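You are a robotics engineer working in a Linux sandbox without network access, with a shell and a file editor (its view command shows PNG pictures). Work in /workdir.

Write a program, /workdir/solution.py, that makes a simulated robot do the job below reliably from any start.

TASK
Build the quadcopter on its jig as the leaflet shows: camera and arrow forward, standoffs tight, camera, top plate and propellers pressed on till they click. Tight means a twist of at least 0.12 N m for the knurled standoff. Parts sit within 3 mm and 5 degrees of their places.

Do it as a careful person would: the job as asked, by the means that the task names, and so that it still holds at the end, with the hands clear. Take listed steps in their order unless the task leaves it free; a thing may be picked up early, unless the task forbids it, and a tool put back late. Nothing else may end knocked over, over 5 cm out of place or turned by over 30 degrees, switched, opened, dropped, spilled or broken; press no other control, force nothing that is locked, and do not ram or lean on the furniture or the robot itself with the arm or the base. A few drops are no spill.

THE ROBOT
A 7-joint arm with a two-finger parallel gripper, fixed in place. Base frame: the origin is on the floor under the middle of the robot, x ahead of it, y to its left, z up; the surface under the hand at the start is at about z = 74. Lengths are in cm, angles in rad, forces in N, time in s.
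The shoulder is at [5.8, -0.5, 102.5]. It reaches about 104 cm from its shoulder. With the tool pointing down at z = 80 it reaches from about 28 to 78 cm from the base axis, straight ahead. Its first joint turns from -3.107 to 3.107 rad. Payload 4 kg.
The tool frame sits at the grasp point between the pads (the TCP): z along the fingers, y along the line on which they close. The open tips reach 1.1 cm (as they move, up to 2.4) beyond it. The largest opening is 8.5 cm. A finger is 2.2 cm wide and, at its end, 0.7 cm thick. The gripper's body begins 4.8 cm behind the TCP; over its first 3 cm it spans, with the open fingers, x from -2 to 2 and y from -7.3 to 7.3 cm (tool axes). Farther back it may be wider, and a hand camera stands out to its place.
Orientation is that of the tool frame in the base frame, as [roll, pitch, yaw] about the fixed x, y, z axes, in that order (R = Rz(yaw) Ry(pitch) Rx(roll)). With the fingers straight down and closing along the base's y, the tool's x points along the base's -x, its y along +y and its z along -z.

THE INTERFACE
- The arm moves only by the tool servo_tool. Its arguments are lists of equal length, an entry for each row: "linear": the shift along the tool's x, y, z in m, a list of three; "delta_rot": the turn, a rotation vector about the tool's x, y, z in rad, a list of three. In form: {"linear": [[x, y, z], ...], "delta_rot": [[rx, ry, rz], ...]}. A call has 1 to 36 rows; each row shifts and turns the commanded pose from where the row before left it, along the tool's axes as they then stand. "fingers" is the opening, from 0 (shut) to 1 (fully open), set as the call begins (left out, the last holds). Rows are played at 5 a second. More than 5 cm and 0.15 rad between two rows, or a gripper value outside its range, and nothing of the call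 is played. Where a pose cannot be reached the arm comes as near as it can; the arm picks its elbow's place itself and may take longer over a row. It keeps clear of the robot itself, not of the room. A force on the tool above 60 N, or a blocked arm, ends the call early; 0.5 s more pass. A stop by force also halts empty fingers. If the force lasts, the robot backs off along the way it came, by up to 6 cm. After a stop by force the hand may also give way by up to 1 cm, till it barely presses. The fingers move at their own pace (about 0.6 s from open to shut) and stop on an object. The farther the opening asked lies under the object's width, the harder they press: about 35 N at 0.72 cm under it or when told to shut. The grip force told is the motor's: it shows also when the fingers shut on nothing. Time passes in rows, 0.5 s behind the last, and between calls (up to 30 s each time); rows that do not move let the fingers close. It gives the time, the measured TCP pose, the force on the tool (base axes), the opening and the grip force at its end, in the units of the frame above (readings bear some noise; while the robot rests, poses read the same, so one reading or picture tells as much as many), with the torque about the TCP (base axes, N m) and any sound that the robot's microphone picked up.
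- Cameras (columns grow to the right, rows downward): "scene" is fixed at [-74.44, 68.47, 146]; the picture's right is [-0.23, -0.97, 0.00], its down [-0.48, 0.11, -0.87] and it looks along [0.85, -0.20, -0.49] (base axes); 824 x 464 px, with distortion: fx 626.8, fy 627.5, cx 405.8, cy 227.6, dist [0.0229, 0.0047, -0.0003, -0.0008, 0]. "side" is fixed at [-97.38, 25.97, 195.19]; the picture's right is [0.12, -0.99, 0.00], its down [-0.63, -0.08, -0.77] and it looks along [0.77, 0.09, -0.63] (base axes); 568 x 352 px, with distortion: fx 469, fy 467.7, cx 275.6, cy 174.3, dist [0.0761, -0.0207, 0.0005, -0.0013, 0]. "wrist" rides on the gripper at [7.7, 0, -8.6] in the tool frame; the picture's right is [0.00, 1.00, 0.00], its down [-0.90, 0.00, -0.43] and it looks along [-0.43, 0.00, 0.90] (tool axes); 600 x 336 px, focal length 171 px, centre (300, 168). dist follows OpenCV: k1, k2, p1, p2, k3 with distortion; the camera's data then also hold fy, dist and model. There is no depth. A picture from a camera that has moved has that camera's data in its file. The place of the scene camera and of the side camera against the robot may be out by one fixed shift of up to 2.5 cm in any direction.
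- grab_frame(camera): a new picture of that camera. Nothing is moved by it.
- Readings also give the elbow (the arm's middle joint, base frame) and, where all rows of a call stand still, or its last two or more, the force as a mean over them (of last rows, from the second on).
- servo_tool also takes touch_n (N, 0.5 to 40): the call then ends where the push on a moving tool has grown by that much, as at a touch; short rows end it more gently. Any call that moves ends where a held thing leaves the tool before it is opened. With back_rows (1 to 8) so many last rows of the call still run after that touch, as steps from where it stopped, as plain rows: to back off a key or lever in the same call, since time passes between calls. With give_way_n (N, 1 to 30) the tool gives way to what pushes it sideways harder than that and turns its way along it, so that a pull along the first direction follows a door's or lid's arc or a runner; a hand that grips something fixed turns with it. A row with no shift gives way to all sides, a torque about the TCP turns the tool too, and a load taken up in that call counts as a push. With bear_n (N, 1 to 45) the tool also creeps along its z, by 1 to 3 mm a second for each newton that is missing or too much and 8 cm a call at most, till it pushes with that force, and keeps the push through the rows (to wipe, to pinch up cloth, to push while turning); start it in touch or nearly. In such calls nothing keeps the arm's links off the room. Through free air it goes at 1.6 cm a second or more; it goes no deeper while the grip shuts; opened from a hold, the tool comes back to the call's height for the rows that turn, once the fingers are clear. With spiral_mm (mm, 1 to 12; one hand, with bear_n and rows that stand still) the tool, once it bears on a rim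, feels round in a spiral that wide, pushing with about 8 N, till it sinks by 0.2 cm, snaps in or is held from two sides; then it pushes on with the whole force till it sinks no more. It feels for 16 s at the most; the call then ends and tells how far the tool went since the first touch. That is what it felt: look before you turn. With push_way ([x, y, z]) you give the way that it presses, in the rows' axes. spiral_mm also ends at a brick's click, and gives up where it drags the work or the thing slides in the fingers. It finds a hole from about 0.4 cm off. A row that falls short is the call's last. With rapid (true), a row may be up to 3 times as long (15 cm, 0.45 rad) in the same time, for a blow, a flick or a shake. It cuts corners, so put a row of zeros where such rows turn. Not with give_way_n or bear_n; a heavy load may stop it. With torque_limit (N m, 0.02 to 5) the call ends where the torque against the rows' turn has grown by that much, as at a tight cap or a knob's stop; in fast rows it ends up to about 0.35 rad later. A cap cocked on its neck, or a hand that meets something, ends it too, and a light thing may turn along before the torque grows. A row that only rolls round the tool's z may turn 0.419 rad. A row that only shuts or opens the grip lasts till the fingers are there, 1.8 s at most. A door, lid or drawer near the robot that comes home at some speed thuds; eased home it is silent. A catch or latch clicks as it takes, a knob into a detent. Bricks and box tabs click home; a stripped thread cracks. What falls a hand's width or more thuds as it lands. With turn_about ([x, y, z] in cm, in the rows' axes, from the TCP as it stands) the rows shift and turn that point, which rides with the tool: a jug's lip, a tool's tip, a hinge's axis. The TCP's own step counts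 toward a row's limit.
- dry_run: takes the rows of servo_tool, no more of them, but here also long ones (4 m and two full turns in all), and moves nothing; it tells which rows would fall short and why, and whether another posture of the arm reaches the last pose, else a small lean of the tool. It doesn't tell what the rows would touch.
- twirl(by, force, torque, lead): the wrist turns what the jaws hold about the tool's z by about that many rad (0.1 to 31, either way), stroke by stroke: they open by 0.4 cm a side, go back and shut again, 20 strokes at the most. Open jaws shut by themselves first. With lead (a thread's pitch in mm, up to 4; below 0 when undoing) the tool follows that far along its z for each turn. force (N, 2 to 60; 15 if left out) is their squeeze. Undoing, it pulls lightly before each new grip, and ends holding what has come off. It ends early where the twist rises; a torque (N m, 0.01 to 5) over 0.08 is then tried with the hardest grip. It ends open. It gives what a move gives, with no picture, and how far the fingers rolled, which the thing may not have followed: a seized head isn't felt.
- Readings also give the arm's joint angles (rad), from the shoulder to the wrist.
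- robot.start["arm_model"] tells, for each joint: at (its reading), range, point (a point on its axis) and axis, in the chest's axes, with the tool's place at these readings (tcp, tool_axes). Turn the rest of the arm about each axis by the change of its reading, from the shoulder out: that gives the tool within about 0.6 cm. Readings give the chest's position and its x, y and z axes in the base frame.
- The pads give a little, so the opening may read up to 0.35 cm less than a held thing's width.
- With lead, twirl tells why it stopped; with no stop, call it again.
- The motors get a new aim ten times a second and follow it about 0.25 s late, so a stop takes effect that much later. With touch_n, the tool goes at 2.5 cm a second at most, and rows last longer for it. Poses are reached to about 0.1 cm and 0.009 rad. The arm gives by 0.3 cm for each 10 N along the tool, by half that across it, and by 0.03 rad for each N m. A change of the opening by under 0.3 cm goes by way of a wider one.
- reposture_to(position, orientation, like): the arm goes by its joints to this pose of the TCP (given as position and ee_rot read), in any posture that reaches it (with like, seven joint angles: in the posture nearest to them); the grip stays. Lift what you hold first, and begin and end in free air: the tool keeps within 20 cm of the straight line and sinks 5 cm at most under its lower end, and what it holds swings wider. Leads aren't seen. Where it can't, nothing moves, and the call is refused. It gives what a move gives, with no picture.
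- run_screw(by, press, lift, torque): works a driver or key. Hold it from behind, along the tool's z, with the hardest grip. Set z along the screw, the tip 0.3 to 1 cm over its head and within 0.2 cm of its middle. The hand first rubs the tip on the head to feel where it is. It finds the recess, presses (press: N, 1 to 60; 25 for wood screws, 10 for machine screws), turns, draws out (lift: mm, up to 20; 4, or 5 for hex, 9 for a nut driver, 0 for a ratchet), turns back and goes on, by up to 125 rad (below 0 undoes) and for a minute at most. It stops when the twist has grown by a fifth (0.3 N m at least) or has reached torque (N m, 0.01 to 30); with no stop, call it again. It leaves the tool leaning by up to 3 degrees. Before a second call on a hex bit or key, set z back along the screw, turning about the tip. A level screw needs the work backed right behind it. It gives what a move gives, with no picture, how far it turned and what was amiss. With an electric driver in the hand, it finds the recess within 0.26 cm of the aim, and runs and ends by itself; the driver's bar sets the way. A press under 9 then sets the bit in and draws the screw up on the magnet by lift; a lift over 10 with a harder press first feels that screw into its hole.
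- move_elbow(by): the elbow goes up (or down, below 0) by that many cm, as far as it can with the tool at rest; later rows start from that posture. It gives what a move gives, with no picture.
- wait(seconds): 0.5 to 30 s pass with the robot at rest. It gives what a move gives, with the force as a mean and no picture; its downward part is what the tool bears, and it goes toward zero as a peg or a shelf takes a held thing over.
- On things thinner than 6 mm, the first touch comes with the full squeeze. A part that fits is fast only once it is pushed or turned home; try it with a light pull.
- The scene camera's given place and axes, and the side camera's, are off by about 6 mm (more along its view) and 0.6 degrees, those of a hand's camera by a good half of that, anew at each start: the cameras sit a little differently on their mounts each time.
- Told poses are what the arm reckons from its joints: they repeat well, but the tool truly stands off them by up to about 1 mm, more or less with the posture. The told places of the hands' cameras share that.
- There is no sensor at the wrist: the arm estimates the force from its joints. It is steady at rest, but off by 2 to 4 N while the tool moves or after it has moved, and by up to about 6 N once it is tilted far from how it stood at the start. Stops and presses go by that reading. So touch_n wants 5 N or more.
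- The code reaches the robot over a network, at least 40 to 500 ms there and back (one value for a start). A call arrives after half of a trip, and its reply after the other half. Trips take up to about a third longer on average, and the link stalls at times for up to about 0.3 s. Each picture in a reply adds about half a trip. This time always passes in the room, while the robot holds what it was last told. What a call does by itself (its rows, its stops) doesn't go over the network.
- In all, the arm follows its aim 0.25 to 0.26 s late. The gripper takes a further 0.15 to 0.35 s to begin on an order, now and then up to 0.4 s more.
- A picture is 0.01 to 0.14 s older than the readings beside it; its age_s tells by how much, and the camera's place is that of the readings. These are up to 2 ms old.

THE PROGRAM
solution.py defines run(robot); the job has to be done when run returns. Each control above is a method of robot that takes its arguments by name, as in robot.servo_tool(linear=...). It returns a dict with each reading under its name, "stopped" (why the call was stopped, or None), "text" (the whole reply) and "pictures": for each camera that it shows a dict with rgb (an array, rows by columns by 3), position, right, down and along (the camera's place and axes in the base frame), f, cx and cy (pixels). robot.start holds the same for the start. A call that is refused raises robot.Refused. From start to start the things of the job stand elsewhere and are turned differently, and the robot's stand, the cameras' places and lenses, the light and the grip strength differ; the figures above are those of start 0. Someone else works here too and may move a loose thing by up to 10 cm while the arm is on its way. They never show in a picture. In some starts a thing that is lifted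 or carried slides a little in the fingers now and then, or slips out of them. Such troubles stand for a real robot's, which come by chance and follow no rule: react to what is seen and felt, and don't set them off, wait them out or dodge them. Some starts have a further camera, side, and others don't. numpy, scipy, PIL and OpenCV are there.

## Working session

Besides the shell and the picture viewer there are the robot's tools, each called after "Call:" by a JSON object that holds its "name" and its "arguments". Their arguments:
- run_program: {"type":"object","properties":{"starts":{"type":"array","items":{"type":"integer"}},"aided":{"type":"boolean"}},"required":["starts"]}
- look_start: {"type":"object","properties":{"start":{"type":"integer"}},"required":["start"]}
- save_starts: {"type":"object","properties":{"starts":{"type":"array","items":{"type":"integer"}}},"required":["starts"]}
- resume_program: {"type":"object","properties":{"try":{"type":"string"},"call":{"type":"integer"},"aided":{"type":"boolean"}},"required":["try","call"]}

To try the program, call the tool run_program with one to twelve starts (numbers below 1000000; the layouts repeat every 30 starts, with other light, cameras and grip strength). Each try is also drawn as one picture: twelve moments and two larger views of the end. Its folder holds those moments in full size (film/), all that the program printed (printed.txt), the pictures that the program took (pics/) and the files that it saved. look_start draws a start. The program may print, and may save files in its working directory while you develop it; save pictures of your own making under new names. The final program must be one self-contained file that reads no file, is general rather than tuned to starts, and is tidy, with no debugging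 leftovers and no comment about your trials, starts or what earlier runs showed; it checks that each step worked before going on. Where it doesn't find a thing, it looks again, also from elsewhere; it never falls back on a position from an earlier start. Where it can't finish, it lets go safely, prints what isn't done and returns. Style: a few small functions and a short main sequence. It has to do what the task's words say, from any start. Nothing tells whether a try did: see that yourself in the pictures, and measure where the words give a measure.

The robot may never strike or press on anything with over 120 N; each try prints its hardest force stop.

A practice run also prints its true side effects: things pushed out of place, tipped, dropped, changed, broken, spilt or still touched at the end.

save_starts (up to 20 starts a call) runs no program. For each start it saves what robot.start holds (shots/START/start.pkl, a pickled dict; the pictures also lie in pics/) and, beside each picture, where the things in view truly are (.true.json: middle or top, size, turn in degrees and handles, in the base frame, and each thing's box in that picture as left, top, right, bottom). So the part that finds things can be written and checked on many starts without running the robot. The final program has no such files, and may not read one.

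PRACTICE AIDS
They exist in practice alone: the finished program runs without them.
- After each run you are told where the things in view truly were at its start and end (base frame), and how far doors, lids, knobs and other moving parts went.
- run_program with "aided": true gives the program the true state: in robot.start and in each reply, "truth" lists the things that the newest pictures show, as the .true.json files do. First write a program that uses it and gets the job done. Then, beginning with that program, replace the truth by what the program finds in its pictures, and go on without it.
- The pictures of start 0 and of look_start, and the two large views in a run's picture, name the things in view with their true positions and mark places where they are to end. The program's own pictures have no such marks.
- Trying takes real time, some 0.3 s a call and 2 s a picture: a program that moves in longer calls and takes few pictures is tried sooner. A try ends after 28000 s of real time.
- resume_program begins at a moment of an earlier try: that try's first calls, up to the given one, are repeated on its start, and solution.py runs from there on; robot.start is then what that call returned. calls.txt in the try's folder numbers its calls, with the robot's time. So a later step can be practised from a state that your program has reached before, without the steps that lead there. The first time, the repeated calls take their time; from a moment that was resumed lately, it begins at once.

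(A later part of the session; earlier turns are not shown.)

```bash
cd /workdir/dev; ls; wc -l s[0-9]_*.py
```

```text
ba.py
bak14
bak17
bak21
callno.py
dims.pkl
dims.py
drops.py
e.py
e1.py
e2.py
e3.py
e4.py
e5.py
ed.py
ev.py
he22.npy
lib.py
mk.sh
pm.py
s0_dev.py
s1_shapes.py
s2_parts.py
s3_sight.py
s4_hand.py
s5_find.py
s6_search.py
s7_plan.py
s8_act.py
s9_main.py
sm.py
t.py
t1.py
tdet.py
tex.py
tfake.py
th.py
th2.py
tplan.py
tsv.py
tv.py
tv2.py
u.py
x2.py
x_base.py
x_drop.py
x_handles.py
x_post.py
x_probe.py
x_reach.py
x_res.py
   41 s0_dev.py
  181 s1_shapes.py
  229 s2_parts.py
  246 s3_sight.py
  102 s4_hand.py
  101 s5_find.py
  215 s6_search.py
  284 s7_plan.py
  441 s8_act.py
   94 s9_main.py
 1934 total
```

```bash
cd /workdir/dev; cat s1_shapes.py s2_parts.py
```

```text
import re
from collections import Counter, namedtuple
from contextlib import suppress
from functools import cached_property, lru_cache
from itertools import product

import numpy as np
import cv2
from scipy.spatial import ConvexHull
from scipy.spatial.transform import Rotation

# Lengths are in cm, angles in rad, poses are 4 x 4 matrices.

X, Y, Z = np.eye(3)
QUARTERS = np.pi / 2 * np.arange(4)
DIAGONALS = QUARTERS + np.pi / 4


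# ---------------------------------------------------------------- poses

def pose(at=(0, 0, 0), turn=(0, 0, 0)):
    T = np.eye(4)
    T[:3, :3], T[:3, 3] = Rotation.from_rotvec(np.array(turn, float)).as_matrix(), at
    return T


def yawed(angle):
    return pose(turn=angle * Z)


def inv(T):
    return np.linalg.inv(T)


def place(T, points):
    return np.asarray(points) @ T[:3, :3].T + T[:3, 3]


def shifted(T, by):
    T = T.copy()
    T[..., :3, 3] += by
    return T


def about(point, turns):
    return [pose(point, turn) @ pose(-point) for turn in turns]


def turn_of(T):
    return Rotation.from_matrix(T[:3, :3]).as_rotvec()


def unit(v):
    return v / np.maximum(np.linalg.norm(v, axis=-1, keepdims=True), 1e-9)


def norm(v):
    return np.linalg.norm(v, axis=-1)


def wrap(angle):
    return (angle + np.pi) % (2 * np.pi) - np.pi


def polar(radius, angle, z=0.0):
    return np.array([radius * np.cos(angle), radius * np.sin(angle), z])


def ramp(value, low, high):
    return np.clip((value - low) / (high - low), 0, 1)


def tilt_of(T):
    return np.arccos(np.clip(T[2, 2], -1, 1))


def swing(a, b):
    """The shortest turn that takes direction a to direction b."""
    axis = np.cross(a, b)
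    return unit(axis) * np.arctan2(norm(axis), a @ b)


# ---------------------------------------------------------------- shapes

PAINTS = RED, BLUE, GREEN, ORANGE, DARK, GOLD, BEIGE, WHITE, GREY, PAPER, MIXED = range(11)
VIVID, BRIGHT = PAINTS[:BEIGE], [RED, BLUE, GREEN, ORANGE, GOLD]


def box(x, y, z, paint):
    return np.array([[a, b, c] for a in x for b in y for c in z], float), paint


def disc(radius, z, paint, at=(0, 0), top=None, sides=24):
    angles = np.arange(sides) * 2 * np.pi / sides
    return np.array([polar(r, a, h) + [*at, 0] for r, h in zip((radius, top or radius), z) for a in angles]), paint


def lobe(reach, radius, z, paint):
    tip = [polar(radius, a) + reach * X for a in np.linspace(-np.pi / 2, np.pi / 2, 13)]
    return np.array([p + h * Z for p in tip + [radius * Y, -radius * Y] for h in z]), paint


def moved(T, *pieces):
    return [(place(T, corners), paint) for corners, paint in pieces]


def around(angles, *pieces):
    return [piece for angle in angles for piece in moved(yawed(angle), *pieces)]


def thinned(points, cell):
    return points[np.unique((points / cell).round(), axis=0, return_index=True)[1]]


class Shape:
    """A body of convex painted pieces, with points along its edges and over its skin."""

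    def __init__(self, pieces, pitch=0.2):
        self.pieces, self.pitch, self.solids, edges, skin = pieces, pitch, [], [], []
        for number, (corners, paint) in enumerate(pieces):
            hull = ConvexHull(corners)
            planes = hull.equations[np.unique(hull.equations.round(4), axis=0, return_index=True)[1]]
            middle = (corners.min(0) + corners.max(0)) / 2
            self.solids.append((planes, middle, norm(corners - middle).max(), paint))
            edges += [np.c_[e, np.full((len(e), 2), (paint, number))] for e in self.hull_edges(hull, pitch)]
            skin += [np.c_[s, np.full((len(s), 2), (paint, number))] for s in self.hull_skin(hull, pitch)]
        self.middles = np.array([solid[1] for solid in self.solids])
        self.radii = np.array([solid[2] for solid in self.solids])
        edges, skin = np.vstack(edges), np.vstack(skin)
        edges = edges[~self.buried(edges[:, :3] + 0.02 * unit(edges[:, 6:9] + edges[:, 9:12]))]
        skin = skin[~self.buried(skin[:, :3] + 0.02 * skin[:, 3:6])]
        self.edge, self.along, self.left, self.right = np.split(edges[:, :12], 4, axis=1)
        self.edge_paint, self.edge_piece = edges[:, 12:].astype(int).T
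        self.skin, self.facing, self.skin_paint = skin[:, :3], skin[:, 3:6], skin[:, 6].astype(int)
        self.corners = np.vstack([corners for corners, _ in pieces])
        self.middle = (self.corners.min(0) + self.corners.max(0)) / 2
        self.radius = norm(self.corners - self.middle).max()
        self.cloud = thinned(np.vstack([self.edge, self.skin]), 0.3)

    @staticmethod
    def hull_edges(hull, pitch):
        for i, (corners, neighbours) in enumerate(zip(hull.simplices, hull.neighbors)):
            for k, j in enumerate(neighbours):
                left, right = hull.equations[[i, j], :3]
                if i < j and left @ right < 0.99999:
                    a, b = hull.points[np.delete(corners, k)]
                    n = max(1, round(norm(b - a) / pitch))
                    points = a + np.outer(np.arange(n) + 0.5, b - a) / n
                    yield np.c_[points, np.tile(np.r_[unit(b - a), left, right], (n, 1))]

    @staticmethod
    def hull_skin(hull, pitch):
        chance = np.random.default_rng(0)
        for (a, b, c), plane in zip(hull.points[hull.simplices], hull.equations):
            n = int(norm(np.cross(b - a, c - a)) / 2 / pitch ** 2 + chance.random())
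            yield np.c_[chance.dirichlet((1, 1, 1), n) @ [a, b, c], np.tile(plane[:3], (n, 1))]

    def depth(self, points):
        """How far the points are outside the body, at the least (below 0: inside)."""
        least = np.full(len(points), np.inf)
        for planes, middle, radius, _ in self.solids:
            least = np.minimum(least, (points @ planes[:, :3].T + planes[:, 3]).max(1))
        return least

    def buried(self, points):
        return self.depth(points) < 0

    def cast(self, eye, rays):
        """Distance to, and paint of, the first piece on each unit ray (inf and GREY where there is none)."""
        first, paints = np.full(len(rays), np.inf), np.full(len(rays), GREY)
        to = self.middles - eye
        near = (to ** 2).sum(1)[:, None] - (to @ rays.T) ** 2 < self.radii[:, None] ** 2
        for k in np.flatnonzero(near.any(1)):
            planes, _, _, paint = self.solids[k]
            which = np.flatnonzero(near[k])
            slope = rays[which] @ planes[:, :3].T + 1e-12
            cut = -(planes[:, :3] @ eye + planes[:, 3]) / slope
            enter = np.where(slope < 0, cut, 0).max(1)
            hit = (enter < np.where(slope > 0, cut, np.inf).min(1)) & (enter < first[which])
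            first[which[hit]], paints[which[hit]] = enter[hit], paint
        return first, paints


# ---------------------------------------------------------------- the kit
# A part's frame lies in the middle of its underside, x forward. An arm's lies in the middle of the airframe.

def arrow(tail, neck, point, shaft, head, z, paint):
    tip = np.array([[x, y, h] for x, y in ((neck, head), (neck, -head), (point, 0)) for h in z])
    return [box((tail, neck), (-shaft, shaft), z, paint), (tip, paint)]


def plate(radius, lobes, thick):
    return [disc(radius, (0, thick), DARK, sides=36), *around(DIAGONALS, lobe(4.5, lobes, (0, thick), DARK))]


def pins(angles, reach, radius, z):
    return around(angles, disc(radius, z, MIXED, (reach, 0), sides=6))


def jig_pieces():
    return [disc(3.39, (.6, 2.5), BEIGE, sides=48), *around(DIAGONALS, disc(1.09, (.6, 2.78), BEIGE, (14, 0))),
            *arrow(6.3, 7.8, 9.27, .37, 1.05, (.6, .63), DARK)]


def rack_pieces():
    """The racks that are screwed to the bench round the jig."""
    tray = [box((-13, 12), (-32.4, -20.6), (0, .4), BEIGE),
            *(box((-12, 11), (y - .5, y + .5), (.4, 1.5), BEIGE) for y in (-31.7, -21.7))]
    strip = [box((-8, 10.9), (-40.7, -38.4), (0, .4), BEIGE),
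             *(disc(.2, (.4, 1.5), BEIGE, (x, -39.5), sides=6) for x in (-5.75, -.95, 3.85, 8.65))]
    pucks = [box((-8.45, -4.55), (19.7, 38.7), (0, .4), BEIGE), *(disc(1.9, (.4, 1.8), BEIGE, (-6.5, y)) for y in (23, 35.4))]
    blocks = [box((7.6, 9.5), (15.7, 28.7), (0, .4), BEIGE),
              *(box((7.5, 9.6), (y - 1.05, y + 1.05), (.4, 1.2), BEIGE) for y in (18.55, 25.95))]
    rail = [box((17.75, 20.05), (-26.1, 26.1), (0, .4), BEIGE),
            *(disc(r, (.4, h), BEIGE, (18.9, y), sides=8) for y in (-24, -8, 8, 24) for r, h in ((.55, 1.1), (.2, 1.8)))]
    return [box((-11.5, 11.5), (-11.5, 11.5), (0, .6), GREY), *tray, *strip, *pucks, *blocks, *rail]


def sheet_pieces(height):
    return moved(pose(turn=-np.pi / 6 * Y), box((-.1, 0), (-21, 21), (0, height), PAPER))


def leaflet_pieces():
    """The lower part of the leaflet, which leans back, and the bare bench round its foot."""
    sides = [box((-4, 0), y, (-.1, 0), GREY) for y in ((21, 25), (-25, -21))]
    return [*sheet_pieces(8), box((0, 4), (-25, 25), (-.1, 0), GREY), *sides]


def leaflet_room():
    return [(np.array([[x, y, z] for x, z in ((.8, 0), (-14.8, 28), (-18, 28), (-18, 0)) for y in (-22, 22)]), PAPER)]


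def clutter_pieces():
    """The room that the goggles and the tape measure take up, at the back of the bench."""
    return [box((-44, -27), (-59, -40), (0, 7), GREY), box((-47, -31), (45, 61), (0, 8), GREY)]


def bottom_pieces():
    return plate(2.9, 1.3, .27) + pins(DIAGONALS, 4.5, .2, (.27, 4.9))


def top_pieces():
    return [*plate(2.61, 1.11, .2), disc(2, (.2, 1.48), WHITE, sides=36)]


def standoff_pieces():
    return [disc(.59, (0, 1.82), GOLD), disc(.8, (1.82, 3.18), GOLD), disc(.28, (-.03, 3.21), MIXED, sides=8)]


def cradle_pieces():
    walls = around([0, np.pi], box((-1, 1), (1, 1.3), (.2, 1.1), GOLD), box((1, 1.3), (-1, 1), (.2, .6), GOLD))
    return moved(pose(5.6 * X), *walls)


def clamp_pieces():
    nose = box((0, 6.97), (-1.42, 1.42), (0, .2), DARK)
    return [*plate(2.92, 1.31, .2), nose, *cradle_pieces(), *pins(DIAGONALS, 2.157, .14, (.2, 2.2))]


def arm_pieces(paint):
    motor = [disc(1.6, (0, .4), DARK), disc(1.25, (.4, .9), DARK), disc(1.41, (.9, 2.05), paint),
             disc(1.41, (2.05, 2.4), paint, top=1.05), disc(1, (2.4, 2.43), MIXED, sides=12),
             disc(.25, (2.4, 3.2), MIXED, sides=6)]
    return [box((1.37, 13), (-.9, .9), (0, .5), DARK), box((6.5, 12.5), (-.91, .91), (.02, .73), paint),
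            *moved(pose(14 * X), *motor)]


def camera_pieces():
    body = [box((-.96, .96), (-.89, .89), (0, 2.04), ORANGE)]
    return body + moved(pose(1.28 * Z, np.pi / 2 * Y), disc(.61, (.96, 2.08), DARK))


def board_pieces(paint, sleeves, rails):
    return [box((-1.85, 1.85), (-1.85, 1.85), (.15, .34), paint),
            *around(QUARTERS, disc(.355, (0, .75), sleeves, (1.52, 1.52), sides=12)),
            *around([0, np.pi], box((-1.05, 1.05), (1.35, 1.85), (.15, .77), rails))]


def controller_pieces():
    capacitor = moved(pose((-2.27, 0, .41), np.pi / 2 * X), disc(.4, (-.78, .78), GOLD, sides=12))
    return [*board_pieces(BLUE, BLUE, BLUE), *capacitor]


def flight_pieces():
    return [*board_pieces(GREEN, GOLD, WHITE), box((-1.1, 1.1), (-.78, .78), (.34, .77), GREEN),
            *arrow(-1.02, 0, 1.02, .28, .74, (.77, .8), WHITE)]


def propeller_pieces(paint):
    hand = 1 if paint == RED else -1
    ribs = [np.array([[x, side * half, .48 + side * hand * rise + skin] for side in (-1, 1) for skin in (-.04, .04)])
            for x, half, rise in ((.85, .39, .16), (2.7, .79, .25), (4.5, .66, .15), (5.7, .46, .08), (6.35, .13, .02))]
    blade = [(np.vstack(pair), paint) for pair in zip(ribs, ribs[1:])]
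    hub = [disc(.9, (0, 1.27), paint), disc(.9, (1.27, 1.75), paint, top=.49), disc(.28, (-.025, 0), DARK, sides=16)]
    return hub + around([0, np.pi], *blade)


def reach_of_tips(width):
    """How far the fingertips stand beyond the TCP at this opening."""
    return np.sqrt(5.75 ** 2 - (width / 2 - 0.56) ** 2) - 3.38


@lru_cache(200)
def hand_shape(width, cameras=True):
    y, z = width / 2, reach_of_tips(width)

    def slab(half, *section):
        return np.array([[x, *corner] for x in (-half, half) for corner in section]), DARK

    finger = [slab(1.1, (y, z), (y + .7, z), (y + .7, z - 3.8), (y, z - 3.8)),
              slab(.75, (y + .7, z - .7), (y + 1.3, z - 1.3), (y + 1.6, z - 3.8), (y + .7, z - 3.8)),
              slab(1.4, (y + .1, z - 3.8), (y + 1.6, z - 3.8), (y + 3.2, z - 5.4), (6.6, -9.5), (.5, -9.5), (.5, -8))]
    body = [box((-3.1, 3.1), (-2, 2), (-9, -6.9), DARK), disc(4.4, (-31, -9), DARK, sides=12)]
    housings = [box((3, 10), (-1.8, 1.8), (-13, -7.6), DARK), box((3, 8), (-4.8, 4.8), (-18, -14), DARK)]
    return Shape(around([0, np.pi], *finger) + body + housings * cameras, 2.0)


class Kind:
    """A kind of part.
    entry: its height over the seat when it first meets the airframe; stop: where it may come to rest unforced.
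    on_studs: it slides down the bottom plate's studs. clicks: it is pressed on. spins: it sits on one round post.
    turns: the turns about z that leave it as it is.
    rests: the ways it can lie. steady: the tilt from which it rights itself. guises: poses that look much like it."""

    def __init__(self, name, pieces, paint, handles, entry, stop=0.3, clicks=False, spins=False, turns=(0,), rests=(),
                 steady=0, guises=(), pitch=0.2):
        self.name, self.shape, self.paint, self.handles = name, Shape(pieces, pitch), paint, handles
        self.entry, self.stop, self.clicks, self.spins = entry, stop, clicks, spins
        self.steady, self.guises, self.on_studs = steady, guises, entry > 3
        self.turns = np.array([yawed(turn) for turn in turns])
        self.rests = np.array([np.eye(4), *(pose(turn=turn) for turn in rests)])
        self.area = self.shape.facing[:, 2].clip(0).sum() * pitch ** 2
        self.squarish = len(turns) == 1 and norm(self.shape.middle[:2]) < 2

    def rest_of(self, T):
        """The way of lying that is nearest to a pose."""
        return self.rests[(self.rests[:, 2, :3] @ T[2, :3]).argmax()]


# A handle is a pair of lines for the pads. Its frame lies midway between their lower ends, y across, z along them.
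Handle = namedtuple("Handle", "frame width height cost")


def handle(at, across, width, height, cost=0, up=Z):
    frame = pose(at)
    frame[:3, :3] = np.c_[np.cross(across, up), across, up]
    return [Handle(frame, width, height, cost)]


def round_handle(at, *measures):
    return [h for angle in np.arange(12) * np.pi / 12 for h in handle(at, polar(1, angle), *measures)]


def pin_handles(reach, z, *measures):
    return [h for angle in QUARTERS for h in handle(polar(reach, angle, z), polar(1, angle + np.pi / 2), *measures)]


def flat_handles(x, z, thick, half):
    """Across the thickness of a part that lies on its side."""
    return [h for side in (-1, 1) for h in handle((x, -side * half, z), Z, thick, 2 * half, .5, side * Y)]


def board_handles(back):
    corners = [h for side in (-1, 1) for h in handle(.1 * Z, unit(X + side * Y), 5, .65, 1)]
    return handle(.1 * Z, Y, 3.7, .67) + handle(((1.85 - back) / 2, 0, .05), X, 1.85 + back, .5, .8) + corners


def arm(colour, paint):
    sleeve = [h for x, cost in ((7.8, 0), (9.2, .05), (10.6, .1)) for h in handle((x, 0, .05), Y, 1.82, .68, cost)]
    root = handle((3, 0, .05), Y, 1.8, .45, .8) + handle((5, 0, .05), Y, 1.8, .45, .8)
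    handles = sleeve + root + round_handle((14, 0, .85), 2.82, 1.2, .5) + flat_handles(9.5, .37, .73, .6)
    return Kind(f"{colour} arm", arm_pieces(paint), paint, handles, 4.6, .25, rests=SIDEWAYS, steady=.55,
                guises=[pose(x * X) for x in (-1.2, -.6, .6, 1.2)])


def propeller(colour, paint):
    hub = round_handle(.1 * Z, 1.8, 1.17) + handle(.8 * Z, X, 1.8, .47, .5) + handle(1.2 * Z, Y, 1.8, 1.2, .5, -Z)
    handles = hub + flat_handles(0, .87, 1.75, .5)
    return Kind(f"{colour} propeller", propeller_pieces(paint), paint, handles, .95, clicks=True, spins=True,
                turns=QUARTERS[::2], rests=SIDEWAYS + [2.28 * X, -2.28 * X] + OVER, steady=.35,
                guises=about(.6 * Z, np.outer(np.arange(1, 8) * np.pi / 4, X)), pitch=.15)


SIDEWAYS, ENDWAYS, OVER = [np.pi / 2 * X, -np.pi / 2 * X], [np.pi / 2 * Y, -np.pi / 2 * Y], [np.pi * X]
TURNED = [yawed(quarter) for quarter in QUARTERS[1:]]
CUBE = [turn for turn in Rotation.create_group("O").as_rotvec() if norm(turn) > 1]
BOTTOM = Kind("bottom plate", bottom_pieces(), DARK, pin_handles(3.18, 2, 6.76, 2.9), .6, turns=QUARTERS)
CLAMP = Kind("clamp plate", clamp_pieces(), DARK,
             pin_handles(1.4, .7, 3.33, 1.5) + handle((5.6, 0, .3), Y, 2.6, .8, .6)
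             + handle(.7 * Z, unit(X + Y), 4.6, 1.5, .4) + handle(.7 * Z, unit(X - Y), 4.6, 1.5, .4), 4.1, guises=TURNED)
STANDOFF = Kind("standoff", standoff_pieces(), GOLD,
                round_handle(1.9 * Z, 1.6, 1.28) + round_handle(3 * Z, 1.6, 1.15, 1, -Z) + flat_handles(0, 1.59, 3.18, .55),
                3.9, .7, spins=True, turns=np.arange(12) * np.pi / 6, rests=SIDEWAYS + OVER,
                guises=about(1.59 * Z, OVER), pitch=.12)
CAMERA = Kind("camera", camera_pieces(), ORANGE,
              handle(.7 * Z, Y, 1.78, 1.34) + handle(1.4 * Z, Y, 1.78, 1.4, 0, -Z) + handle((.56, 0, .7), X, 3.04, 1.2, .8),
              .9, clicks=True, rests=SIDEWAYS + ENDWAYS + OVER, steady=.5, guises=about(1.02 * Z, CUBE), pitch=.12)
CONTROLLER = Kind("speed controller", controller_pieces(), BLUE, board_handles(2.67), 2.4, guises=TURNED, pitch=.15)
FLIGHT = Kind("flight controller", flight_pieces(), GREEN, board_handles(1.85), 1.6, guises=TURNED, pitch=.15)
TOP = Kind("top plate", top_pieces(), DARK, round_handle(.35 * Z, 4, 1.13), .75, clicks=True, turns=QUARTERS)
ARMS = arm("blue", BLUE), arm("red", RED)
PROPELLERS = propeller("blue", BLUE), propeller("red", RED)

# The leaflet's steps: each part and its seat on the jig.
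STEPS = [(BOTTOM, pose(2.5 * Z)),
         *((ARMS[k % 2], pose(2.78 * Z, angle * Z)) for k, angle in enumerate(DIAGONALS)),
         (CLAMP, pose(3.28 * Z)),
         *((STANDOFF, pose(polar(4.5, angle, 3.48))) for angle in DIAGONALS),
         (CAMERA, pose((5.6, 0, 3.6))), (CONTROLLER, pose(3.55 * Z)), (FLIGHT, pose(4.35 * Z)), (TOP, pose(6.72 * Z)),
         *((PROPELLERS[k % 2], pose(polar(14, angle, 5.25), angle * Z)) for k, angle in enumerate(DIAGONALS))]
```

```bash
cd /workdir/dev; cat s3_sight.py s4_hand.py s5_find.py
```

```text
# ---------------------------------------------------------------- pictures

# Hue, hue tolerance, saturation range and brightness range of each paint; the bench has brightness 1.
LOOKS = np.array([[2, 9, .55, 1, .25, 9], [218, 12, .5, 1, .25, 9], [135, 25, .25, 1, .15, 9], [22, 6, .6, 1, .5, 9],
                  [0, 180, 0, .45, 0, .5], [45, 9, .39, 1, .2, 9], [48, 22, .11, .33, .45, 9], [0, 180, 0, .2, 1.15, 9],
                  [0, 180, 0, .1, .65, 9], [35, 30, .06, .25, .7, 9], [0, 180, 0, 1, 0, 9]], np.float32)
BINS = 72, 30, 30


def to_hsv(colours):
    return cv2.cvtColor(np.float32(colours).reshape(1, -1, 3), cv2.COLOR_RGB2HSV).reshape(colours.shape)


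def likeness(hsv, paint):
    """How much the colours look like the paint, from 0 to 1."""
    hue, sat, bright = np.moveaxis(hsv, -1, 0)
    middle, spread, sat_low, sat_high, low, high = np.moveaxis(LOOKS[paint], -1, 0)
    return (ramp(abs((hue - middle + 180) % 360 - 180), spread + 9, spread)
            * ramp(sat, 0.55 * sat_low - 0.01, sat_low) * ramp(sat, sat_high + 0.15, sat_high)
            * ramp(bright, 0.6 * low - 0.01, low) * ramp(bright, 1.45 * high, high))


def colour_codes(colours):
    """Number each colour by its bin. Code 0 is kept for pixels that tell nothing."""
    hue, sat, bright = np.moveaxis(to_hsv(colours), -1, 0)
    bins = [np.int32(share * n) for share, n in zip((hue / 360, sat, np.sqrt(bright / 2)), BINS)]
    return np.uint16(1 + np.ravel_multi_index(bins, BINS, mode="clip"))


def colour_tables():
    """For each paint and colour code: the likeness, and how much it speaks for or against the paint being there."""
    hue, sat, root = (np.indices(BINS).reshape(3, -1) + 0.5) / np.array(BINS)[:, None]
    like = np.array([likeness(np.c_[360 * hue, sat, 2 * root ** 2], paint) for paint in PAINTS])
    plain = 1 - like[VIVID].max(0)
    gain = like - (1 - like) * (0.25 + 0.75 * plain)
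    gain[BRIGHT] = np.maximum(gain[BRIGHT], ramp(2 * root ** 2, 1.3, 1.5) - 1)
    gain[WHITE] = plain * (1.1 + 0.4 * like[WHITE]) - 0.5
    gain[PAPER] = 1 - 2 * plain * (1 - like[PAPER])
    gain[GREY] = 1 - 2 * like[PAPER]
    return (np.float32(np.pad(table, ((0, 0), (1, 0)))) for table in (like, gain))


LIKE, GAIN = colour_tables()


def told_pose(picture):
    axes = np.c_[picture["right"], picture["down"], picture["along"]]
    return pose(picture["position"], Rotation.from_matrix(axes).as_rotvec())


class Mount:
    """How the hand camera sits. Its told pose is `on_tool` once it is shifted by `shift`; `error` is what remains."""

    def __init__(self, on_tool):
        self.on_tool, self.shift, self.error = on_tool, np.zeros(3), np.eye(4)

    def tie(self, views):
        """Make the camera's told poses agree with the tool's."""
        A = np.vstack([np.c_[view.reading[:3, :3], -np.eye(3)[:, :2]] for view in views])
        b = np.concatenate([(view.told - view.reading)[:3, 3] for view in views])
        at, self.shift[:2] = np.split(np.linalg.lstsq(A, b, rcond=None)[0], [3])
        turns = Rotation.from_matrix([(inv(view.reading) @ view.told)[:3, :3] for view in views])
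        self.on_tool = pose(at, turns.mean().as_rotvec())


class View:
    """A picture of the hand camera."""

    def __init__(self, picture, reading, width, mount, bench=None):
        self.rgb, self.told, self.reading, self.mount = np.uint8(picture["rgb"]), told_pose(picture), reading, mount
        self.tool = shifted(self.told, mount.shift) @ inv(mount.on_tool)
        self.hand = hand_shape(round(width, 1), False), self.tool
        self.focal, self.centre = picture["f"], np.array([picture["cx"], picture["cy"]]) - 0.5
        self.size = np.array(self.rgb.shape[1::-1])
        self.open = self.cover([self.hand], margin=3) == 0
        colours = self.rgb[self.open if bench is None else self.open & (self.cover([bench]) > 0)][::7]
        colours = np.float32(colours if len(colours) > 300 else self.rgb[self.open][::7])
        level = colours.mean(1)
        plain = (level >= np.percentile(level, 30)) & (np.ptp(colours, axis=1) < 0.25 * level)
        self.white = np.median(colours[plain] if plain.any() else colours, axis=0) + 1
        self.codes = colour_codes(self.rgb / self.white) * self.open

    @property
    def camera(self):
        return shifted(self.told, self.mount.shift) @ self.mount.error

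    @property
    def eye(self):
        return self.camera[:3, 3]

    def pixels(self, points):
        local = place(inv(self.camera), points)
        return self.centre + self.focal * local[..., :2] / np.maximum(local[..., 2:], 0.3)

    def shows(self, pixels, margin=1):
        return ((pixels >= margin) & (pixels <= self.size - 1 - margin)).all(-1)

    def colours(self, pixels):
        grid = np.float32(pixels).reshape(len(pixels), -1, 2)
        rgb = cv2.remap(self.rgb, grid, None, cv2.INTER_LINEAR, borderMode=cv2.BORDER_REPLICATE)
        return rgb.reshape(pixels.shape[:-1] + (3,)) / self.white

    def lookup(self, image, points):
        """The image's values where the points appear, 0 outside the picture."""
        pixels = self.pixels(points)
        column, row = np.moveaxis(np.clip(pixels + 0.5, 0, self.size - 1).astype(int), -1, 0)
        return image[row, column] * self.shows(pixels)

    def cover(self, things, margin=0, paints=PAINTS):
        """The pixels that the things' pieces of these paints take up."""
        mask = np.zeros(self.size[::-1], np.uint8)
        for shape, T in things:
            for corners in (corners for corners, paint in shape.pieces if paint in paints):
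                rim = np.int32(np.clip(self.pixels(place(T, corners)), -3e4, 3e4).round())
                cv2.fillConvexPoly(mask, cv2.convexHull(rim), 1)
        return cv2.dilate(mask, np.ones((2 * margin + 1,) * 2))

    def disregard(self, things):
        """Leave out what the things explain. Bright colours on their dark pieces belong to something else."""
        bright = LIKE[BRIGHT].max(0)[self.codes] > 0.5
        self.codes[(self.cover(things, 1, [*BRIGHT, PAPER]) > 0) | (self.cover(things, 1) > bright)] = 0

    def confine(self, things):
        self.codes[self.cover(things) == 0] = 0

    def cast(self, things, points):
        """Distance to and paint of what is seen first toward each point."""
        rays = unit(points - self.eye)
        first, paints = np.full(len(rays), np.inf), np.full(len(rays), GREY)
        for shape, T in things:
            distance, paint = shape.cast(place(inv(T), self.eye), rays @ T[:3, :3])
            paints = np.where(distance < first, paint, paints)
            first = np.minimum(first, distance)
        return first, paints


# ---------------------------------------------------------------- fitting shapes to edges

def outline(shape, T, view, others):
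    """The shape's edge points that the view can see, with their outward normals and the paints on both sides."""
    eye = place(inv(T), view.eye)
    sight = unit(shape.edge - eye)
    left, right = (sight * shape.left).sum(1), (sight * shape.right).sum(1)
    crease = (np.maximum(left, right) < -0.25) & ((shape.left * shape.right).sum(1) < 0.5)
    index = np.flatnonzero(((left * right < 0) | crease) & (shape.edge_paint != MIXED))
    points = place(T, shape.edge[index])
    keep = view.shows(view.pixels(points), 3) & (norm(np.cross(shape.along[index], sight[index])) > 0.3)
    index, points = index[keep], points[keep]
    out = unit(np.cross(shape.along[index], sight[index]))
    out *= np.sign((out * (shape.left + shape.right)[index]).sum(1))[:, None]
    out = out @ T[:3, :3].T
    distance = norm(points - view.eye)
    pixel = (distance / view.focal)[:, None] * out
    probes = np.vstack([points - 0.1 * pixel, points - 1.3 * pixel, points + 1.3 * pixel])
    own, paints = (a.reshape(3, -1) for a in view.cast([(shape, T)], probes))
    wide = np.vstack([points - 2 * pixel, points + 2 * pixel])
    foreign, beyond = (a.reshape(2, -1) for a in view.cast([view.hand, *others], wide))
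    inner, outer = shape.edge_paint[index], np.where(own[2] < foreign[1], paints[2], beyond[1])
    keep = (own[0] > distance - 0.15) & (foreign.min(0) > distance - 0.1) & (paints[1] == inner) & (outer != MIXED)
    keep &= (outer != inner) | (crease[index] & np.isin(inner, (BEIGE, WHITE, ORANGE)))
    return index[keep], out[keep], inner[keep], outer[keep]


def find_edges(view, points, out, inner, outer, reach):
    """Search the picture across each edge. Gives pixels, image normals, offsets along them and weights."""
    pixels = view.pixels(points)
    along = unit(view.pixels(points + 0.01 * np.cross(out, unit(points - view.eye))) - pixels)
    normal = along[:, ::-1] * [1, -1]
    normal *= np.sign(((view.pixels(points + 0.01 * out) - pixels) * normal).sum(1))[:, None]
    steps = np.arange(-reach - 2, reach + 2.1, 0.5)
    line = pixels[:, None] + steps[:, None] * normal[:, None]
    colours = view.colours(line[:, :, None] + np.outer([-0.7, 0, 0.7], [1, 1]) * along[:, None, None]).mean(2)
    like = likeness(to_hsv(colours), inner[:, None])
    slope = norm(colours[:, 2:] - colours[:, :-2])
    before, here, after = slope[:, 2:-4], slope[:, 3:-3], slope[:, 4:-2]
    inside, outside = like[:, 1:-7], like[:, 7:-1]
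    step = np.where((inner == outer)[:, None], 0.5 * inside * outside, inside * (1 - 0.85 * outside))
    quality = (here >= before) * (here > after) * here / (here + 0.15) * (0.05 + step)
    best = (quality * np.exp(-0.5 * (steps[4:-4] / reach) ** 2)).argmax(1)
    at = np.arange(len(points)), best
    bend = np.minimum(before[at] - 2 * here[at] + after[at], -1e-6)
    offset = steps[4:-4][best] + np.clip(0.25 * (before[at] - after[at]) / bend, -0.25, 0.25)
    return pixels, normal, offset, quality[at]


class Edges:
    """The edges of one shape, as found in one view."""

    def __init__(self, shape, T, view, others, reach):
        self.view = view
        self.index, out, inner, outer = outline(shape, T, view, others)
        self.points = shape.edge[self.index]
        self.found = self.normal = np.zeros((0, 2))
        self.quality = np.zeros(0)
        if len(out):
            pixels, self.normal, offset, self.quality = find_edges(view, place(T, self.points), out, inner, outer, reach)
            self.found = pixels + offset[:, None] * self.normal

    def misfit(self, T):
        return ((self.view.pixels(place(T, self.points)) - self.found) * self.normal).sum(1)

    def slopes(self, T, pivot):
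        """How the misfit changes with the shape's pose (about the pivot) and with the camera's mount."""
        camera, points = self.view.camera, place(T, self.points)
        local = place(inv(camera), points)
        push = np.c_[self.normal, -(self.normal * local[:, :2]).sum(1) / local[:, 2]] * self.view.focal / local[:, 2:]
        world = push @ camera[:3, :3].T
        return np.c_[world, np.cross(points - pivot, world)], -np.c_[push, np.cross(local, push)]

    def weights(self, misfit, scale):
        return self.quality / (1 + (misfit / scale) ** 2) ** 2


def nudged(T, step, pivot):
    return pose(pivot + step[:3], step[3:]) @ pose(-pivot) @ T


def gap(T, origin, pivot):
    """The step that takes origin to T, about a pivot given in the shape's own frame."""
    return np.r_[place(T, pivot) - place(origin, pivot), turn_of(T @ inv(origin))]


def fit(shape, T, views, others=(), reaches=(6, 3, 2), slack=(2, 2, 1, .4, .4, .4), prior=None, axes=np.eye(3)):
    """Fit the pose to the views. slack tells how far it may stray from the prior, along and about the axes."""
    prior = T if prior is None else prior
    spring = np.kron(np.eye(2), axes.T) / np.array(slack)[:, None]
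    spring = spring.T @ spring
    for reach in reaches:
        found = [Edges(shape, T, view, others, reach) for view in views]
        for scale in (reach, 0.5 * reach, 0.4 * reach):
            pivot = place(T, shape.middle)
            H, g = spring.copy(), spring @ gap(T, prior, shape.middle)
            for edges in found:
                misfit, J = edges.misfit(T), edges.slopes(T, pivot)[0]
                weighted = J.T * edges.weights(misfit, scale)
                H, g = H + weighted @ J, g + weighted @ misfit
            T = nudged(T, -np.linalg.solve(H, g), pivot)
    return T, support(found, T)


def support(found, T):
    """The share of the expected edges that the pictures bear out."""
    hits = [ramp(e.quality, 0.05, 0.3) * ramp(abs(e.misfit(T)), 1.3, 0.5) for e in found]
    return sum(h.sum() for h in hits) / (sum(map(len, hits)) + 5)


# ---------------------------------------------------------------- the arm

SHOULDER = np.array([6, 0, 102.5])
UPPER_ARM, FOREARM, WRIST = 42.1, 31.4, 30.95
NEAREST, FARTHEST = 25.5, 72.5
DOWN = pose(turn=np.pi * X)


def bearing(T):
    """The direction in which the arm stretches out for this pose of the tool."""
    wrist = place(T, -WRIST * Z) - SHOULDER
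    return np.arctan2(wrist[1], wrist[0])


def lean_and_heading(T):
    lean = swing(Z, -T[:3, 2])
    ahead = pose(turn=-lean) @ T[:, 0]
    return lean, np.arctan2(ahead[1], ahead[0])


def tool_pose(at, heading, lean=(0, 0, 0)):
    return pose(at, lean) @ yawed(heading) @ DOWN


def between(A, B, step=4.5, turn=0.14):
    """Poses from A to B. The hand turns the way that keeps the last joint off its stop."""
    (lean_a, heading_a), (lean_b, heading_b) = lean_and_heading(A), lean_and_heading(B)
    heading_a, heading_b = (bearing(T) + wrap(h - bearing(T)) for T, h in ((A, heading_a), (B, heading_b)))
    if abs(wrap(heading_b - heading_a)) < 0.1 and norm((B - A)[:3, 3]) < 10:
        heading_b = heading_a + wrap(heading_b - heading_a)
    angle = abs(heading_b - heading_a) + norm(lean_b - lean_a)
    count = int(max(norm((B - A)[:3, 3]) / step, angle / turn)) + 1
    return [tool_pose((A + t * (B - A))[:3, 3], heading_a + t * (heading_b - heading_a), lean_a + t * (lean_b - lean_a))
            for t in np.arange(1, count + 1) / count]


class Hand:
    """The robot. `tool` is the measured pose of the TCP, `aim` the commanded one."""

    def __init__(self, robot):
        self.robot, self.clicks = robot, 0
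        self.read(robot.start)
        self.aim, self.mount = self.tool, Mount(inv(self.tool) @ told_pose(robot.start["pictures"]["wrist"]))

    def read(self, reply):
        self.tool = pose(reply["position"], Rotation.from_euler("xyz", reply["ee_rot"]).as_rotvec())
        self.width, self.force = reply["gripper_width"], np.array(reply["contact_force"])
        self.joints, self.text, self.stopped = np.array(reply["joint angles"]), reply["text"], reply["stopped"]
        self.clicks += bool(re.search("heard:.*(snap|click)", self.text))
        self.time = reply['time_s']; _TRUTH[:] = reply.get('truth') or _TRUTH; heard(self)  #dev

    def rows(self, poses):
        steps = [inv(A) @ B for A, B in zip([self.aim, *poses], poses)]
        return dict(linear=[(S[:3, 3] / 100).tolist() for S in steps], delta_rot=[turn_of(S).tolist() for S in steps])

    def play(self, poses, **options):
        """Move through the poses. Tells whether all of them were played."""
        for first in range(0, len(poses), 36):
            chunk = poses[first:first + 36]
            self.read(self.robot.servo_tool(**self.rows(chunk), **options))
            if self.stopped or "out of reach" in self.text:
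                self.aim = self.tool
                return False
            self.aim = chunk[-1]
        return True

    def go(self, *goals, step=4.5, **options):
        poses = [T for A, B in zip([self.aim, *goals], goals) for T in between(A, B, step, 0.145)]
        done = self.play(poses, **options)
        if "touch_n" not in options and norm((self.tool - self.aim)[:3, 3]) > 0.2:
            self.aim = self.tool
        return done

    def open(self, width, rows=1):
        self.play([self.aim] * rows, fingers=float(np.clip(width / 8.5, 0, 1)))

    def look(self, bench=None):
        """Take a picture. It is taken in free air, where the tool is at its aim."""
        reply = self.robot.grab_frame(camera="wrist")
        keep(reply, self)  #dev
        if self.twisted: note(' joints', self.joints.round(2))  #dev
        view = View(reply["pictures"]["wrist"], self.tool, self.width, self.mount, bench)
        self.aim = self.tool = view.tool
        return view

    @property
    def twisted(self):
        return abs(self.joints[2]) > 0.7 or abs(self.joints[4]) > 1.3 or abs(self.joints[6]) > 3

    def unfold(self, goal):
        """Go to the goal with the elbow up and the arm in one plane. Tells whether the arm could."""
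        like = [bearing(goal), 0.4, 0, 1.4, 0, 1.3, wrap(lean_and_heading(goal)[1] - bearing(goal))]
        angles = Rotation.from_matrix(goal[:3, :3]).as_euler("xyz")
        try:
            self.read(self.robot.reposture_to(position=goal[:3, 3].tolist(), orientation=angles.tolist(), like=like))
        except self.robot.Refused:
            note('refused', self.joints.round(2), str(__import__('sys').exc_info()[1])[:200])  #dev
            return False
        self.aim = self.tool
        return True


# ---------------------------------------------------------------- finding the jig

BENCH_HEIGHT = 74.0
JIG = Shape(jig_pieces(), 0.25)
BENCH = Shape([box((-20, 16), (-52, 52), (-1, 0), GREY)], 20)
LENS, LINE_OF_SIGHT = np.array([7.7, 0, -8.6]), np.array([-0.43, 0, 0.9])


def over(radius, azimuth, z, roll):
    """The tool pointing down, placed about the shoulder."""
    return tool_pose(SHOULDER * [1, 1, 0] + polar(radius, azimuth, z), azimuth + roll)


def facing(point, heading, lean, z):
    """The tool at height z, with the point in the middle of its picture."""
    T = tool_pose((0, 0, 0), heading) @ pose(turn=lean * Y)
    lens, sight = place(T, LENS), place(T, LINE_OF_SIGHT)
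    return shifted(T, point + sight * (z + lens[2] - point[2]) / sight[2] - lens)


def spots(image, radius):
    """How much a round spot stands out from its surroundings."""
    span = np.arange(-int(radius) - 5, int(radius) + 6)
    away = np.hypot(*np.meshgrid(span, span))
    inner, ring = away < radius - 0.5, (away > radius + 1) & (away < radius + 5)
    return cv2.filter2D(image, -1, inner / inner.sum() - ring / ring.sum())


def peaks(image, apart, count):
    rows, columns = np.nonzero(image >= cv2.dilate(image, np.ones((apart, apart))))
    order = np.argsort(-image[rows, columns])[:count]
    return list(zip(rows[order], columns[order]))


def find_jig(view, cell=0.3):
    """The hub and its four posts are yellower than what is round them."""
    span = np.arange(-50, 50, cell)
    grid = np.dstack([*np.meshgrid(view.eye[0] + span, view.eye[1] + span), np.full((len(span),) * 2, BENCH_HEIGHT + 2.6)])
    colours = view.colours(view.pixels(grid))
    yellow = (colours[..., :2].min(-1) - colours[..., 2]) / (colours.max(-1) + 0.2) * view.lookup(view.open, grid)
    yellow = np.float32(np.clip(yellow, -0.03, 0.13))
    hubs = spots(yellow, 3.4 / cell)
    posts = np.pad(cv2.dilate(spots(yellow, 1.1 / cell), np.ones((3, 3))), 50)
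    angles = np.arange(0, np.pi / 2, 0.015)[:, None] + DIAGONALS
    down, right = (np.int32((14 / cell * f(angles)).round()) + 50 for f in (np.sin, np.cos))
    guesses = []
    for row, column in peaks(hubs, 9, 20):
        scores = posts[row + down, column + right].clip(0).sum(1) + 2 * hubs[row, column]
        guesses.append((scores.max(), pose(grid[row, column] - 2.6 * Z, (angles[scores.argmax(), 0] - np.pi / 4) * Z)))
    fits = [fit(JIG, T, [view], slack=(1, 1, 1, .02, .02, .1))[0] for _, T in sorted(guesses, key=lambda g: -g[0])[:3]]
    jig, share = max((front(T, [view]) for T in fits), key=lambda found: found[1])
    note('jig', round(share, 2), fp(jig))  #dev
    return jig if share > 0.3 else None


def front(jig, views):
    """Turn the jig's pose so that the arrow fits. Where the arrow is hidden, the front is toward the robot."""
    turned = [jig @ yawed(quarter) for quarter in QUARTERS]
    shares = [support([Edges(JIG, T, view, (), 2) for view in views], T) for T in turned]
    best = np.argmax([share + 0.06 * T[:3, 0] @ unit(SHOULDER - T[:3, 3]) for share, T in zip(shares, turned)])
    return turned[best], shares[best]


def calibrate(jig, views):
    """Fit the jig's pose and the camera's mount together."""
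    mount = views[0].mount
    mount.tie(views)
    for reach in (12, 9, 7, 5, 4, 3, 2, 2):
        H, g = np.diag([1, 1, 1, 1e6, 1e6, 1, 1, 1, 1, 1e3, 1e3, 1e3]), np.zeros(12)
        g[3:5] = 1e6 * swing(Z, jig[:3, 2])[:2]
        found = [Edges(JIG, jig, view, (), reach) for view in views]
        for edges in found:
            misfit, J = edges.misfit(jig), np.hstack(edges.slopes(jig, jig[:3, 3]))
            weighted = J.T * edges.weights(misfit, 0.6 * reach)
            H, g = H + weighted @ J, g + weighted @ misfit
        step = -np.linalg.solve(H, g)
        jig, mount.error = nudged(jig, step[:6], jig[:3, 3]), mount.error @ pose(step[6:9], step[9:])
    note('calibrated', fp(jig), fm(gap(mount.error, np.eye(4), np.zeros(3))), (mount.shift * 10).round(1), np.round([support([e], jig) for e in found], 2))  #dev
    return front(jig, views)


def locate_jig(hand):
    any(hand.unfold(over(radius, 0.35, z, 0)) for radius, z in ((42, 104), (45, 115), (55, 110)))
    for radius, azimuth in ((42, .35), (46, .8), (44, -.2), (52, .35), (46, 1.3), (46, -.8)):
        hand.go(over(radius, azimuth, 104, 0), fingers=1)
        views = [hand.look()]
        jig = find_jig(views[0])
        if jig is None:
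            continue
        ahead = bearing(jig @ DOWN)
        for roll, lean, z in ((0, -.3, 17), (-1.3, .35, 18), (-2.4, -.45, 13), (0, 0, 13), (1.3, .35, 18), (2.4, -.45, 13)):
            hand.go(facing(place(jig, 2.5 * Z), ahead + roll, lean, jig[2, 3] + z))
            views.append(hand.look((BENCH, jig)))
        jig, share = calibrate(jig, views)
        if share > 0.35:
            return jig, views
        hand.mount.error = np.eye(4)
        hand.go(shifted(hand.aim, 15 * Z))
    return None, []
```

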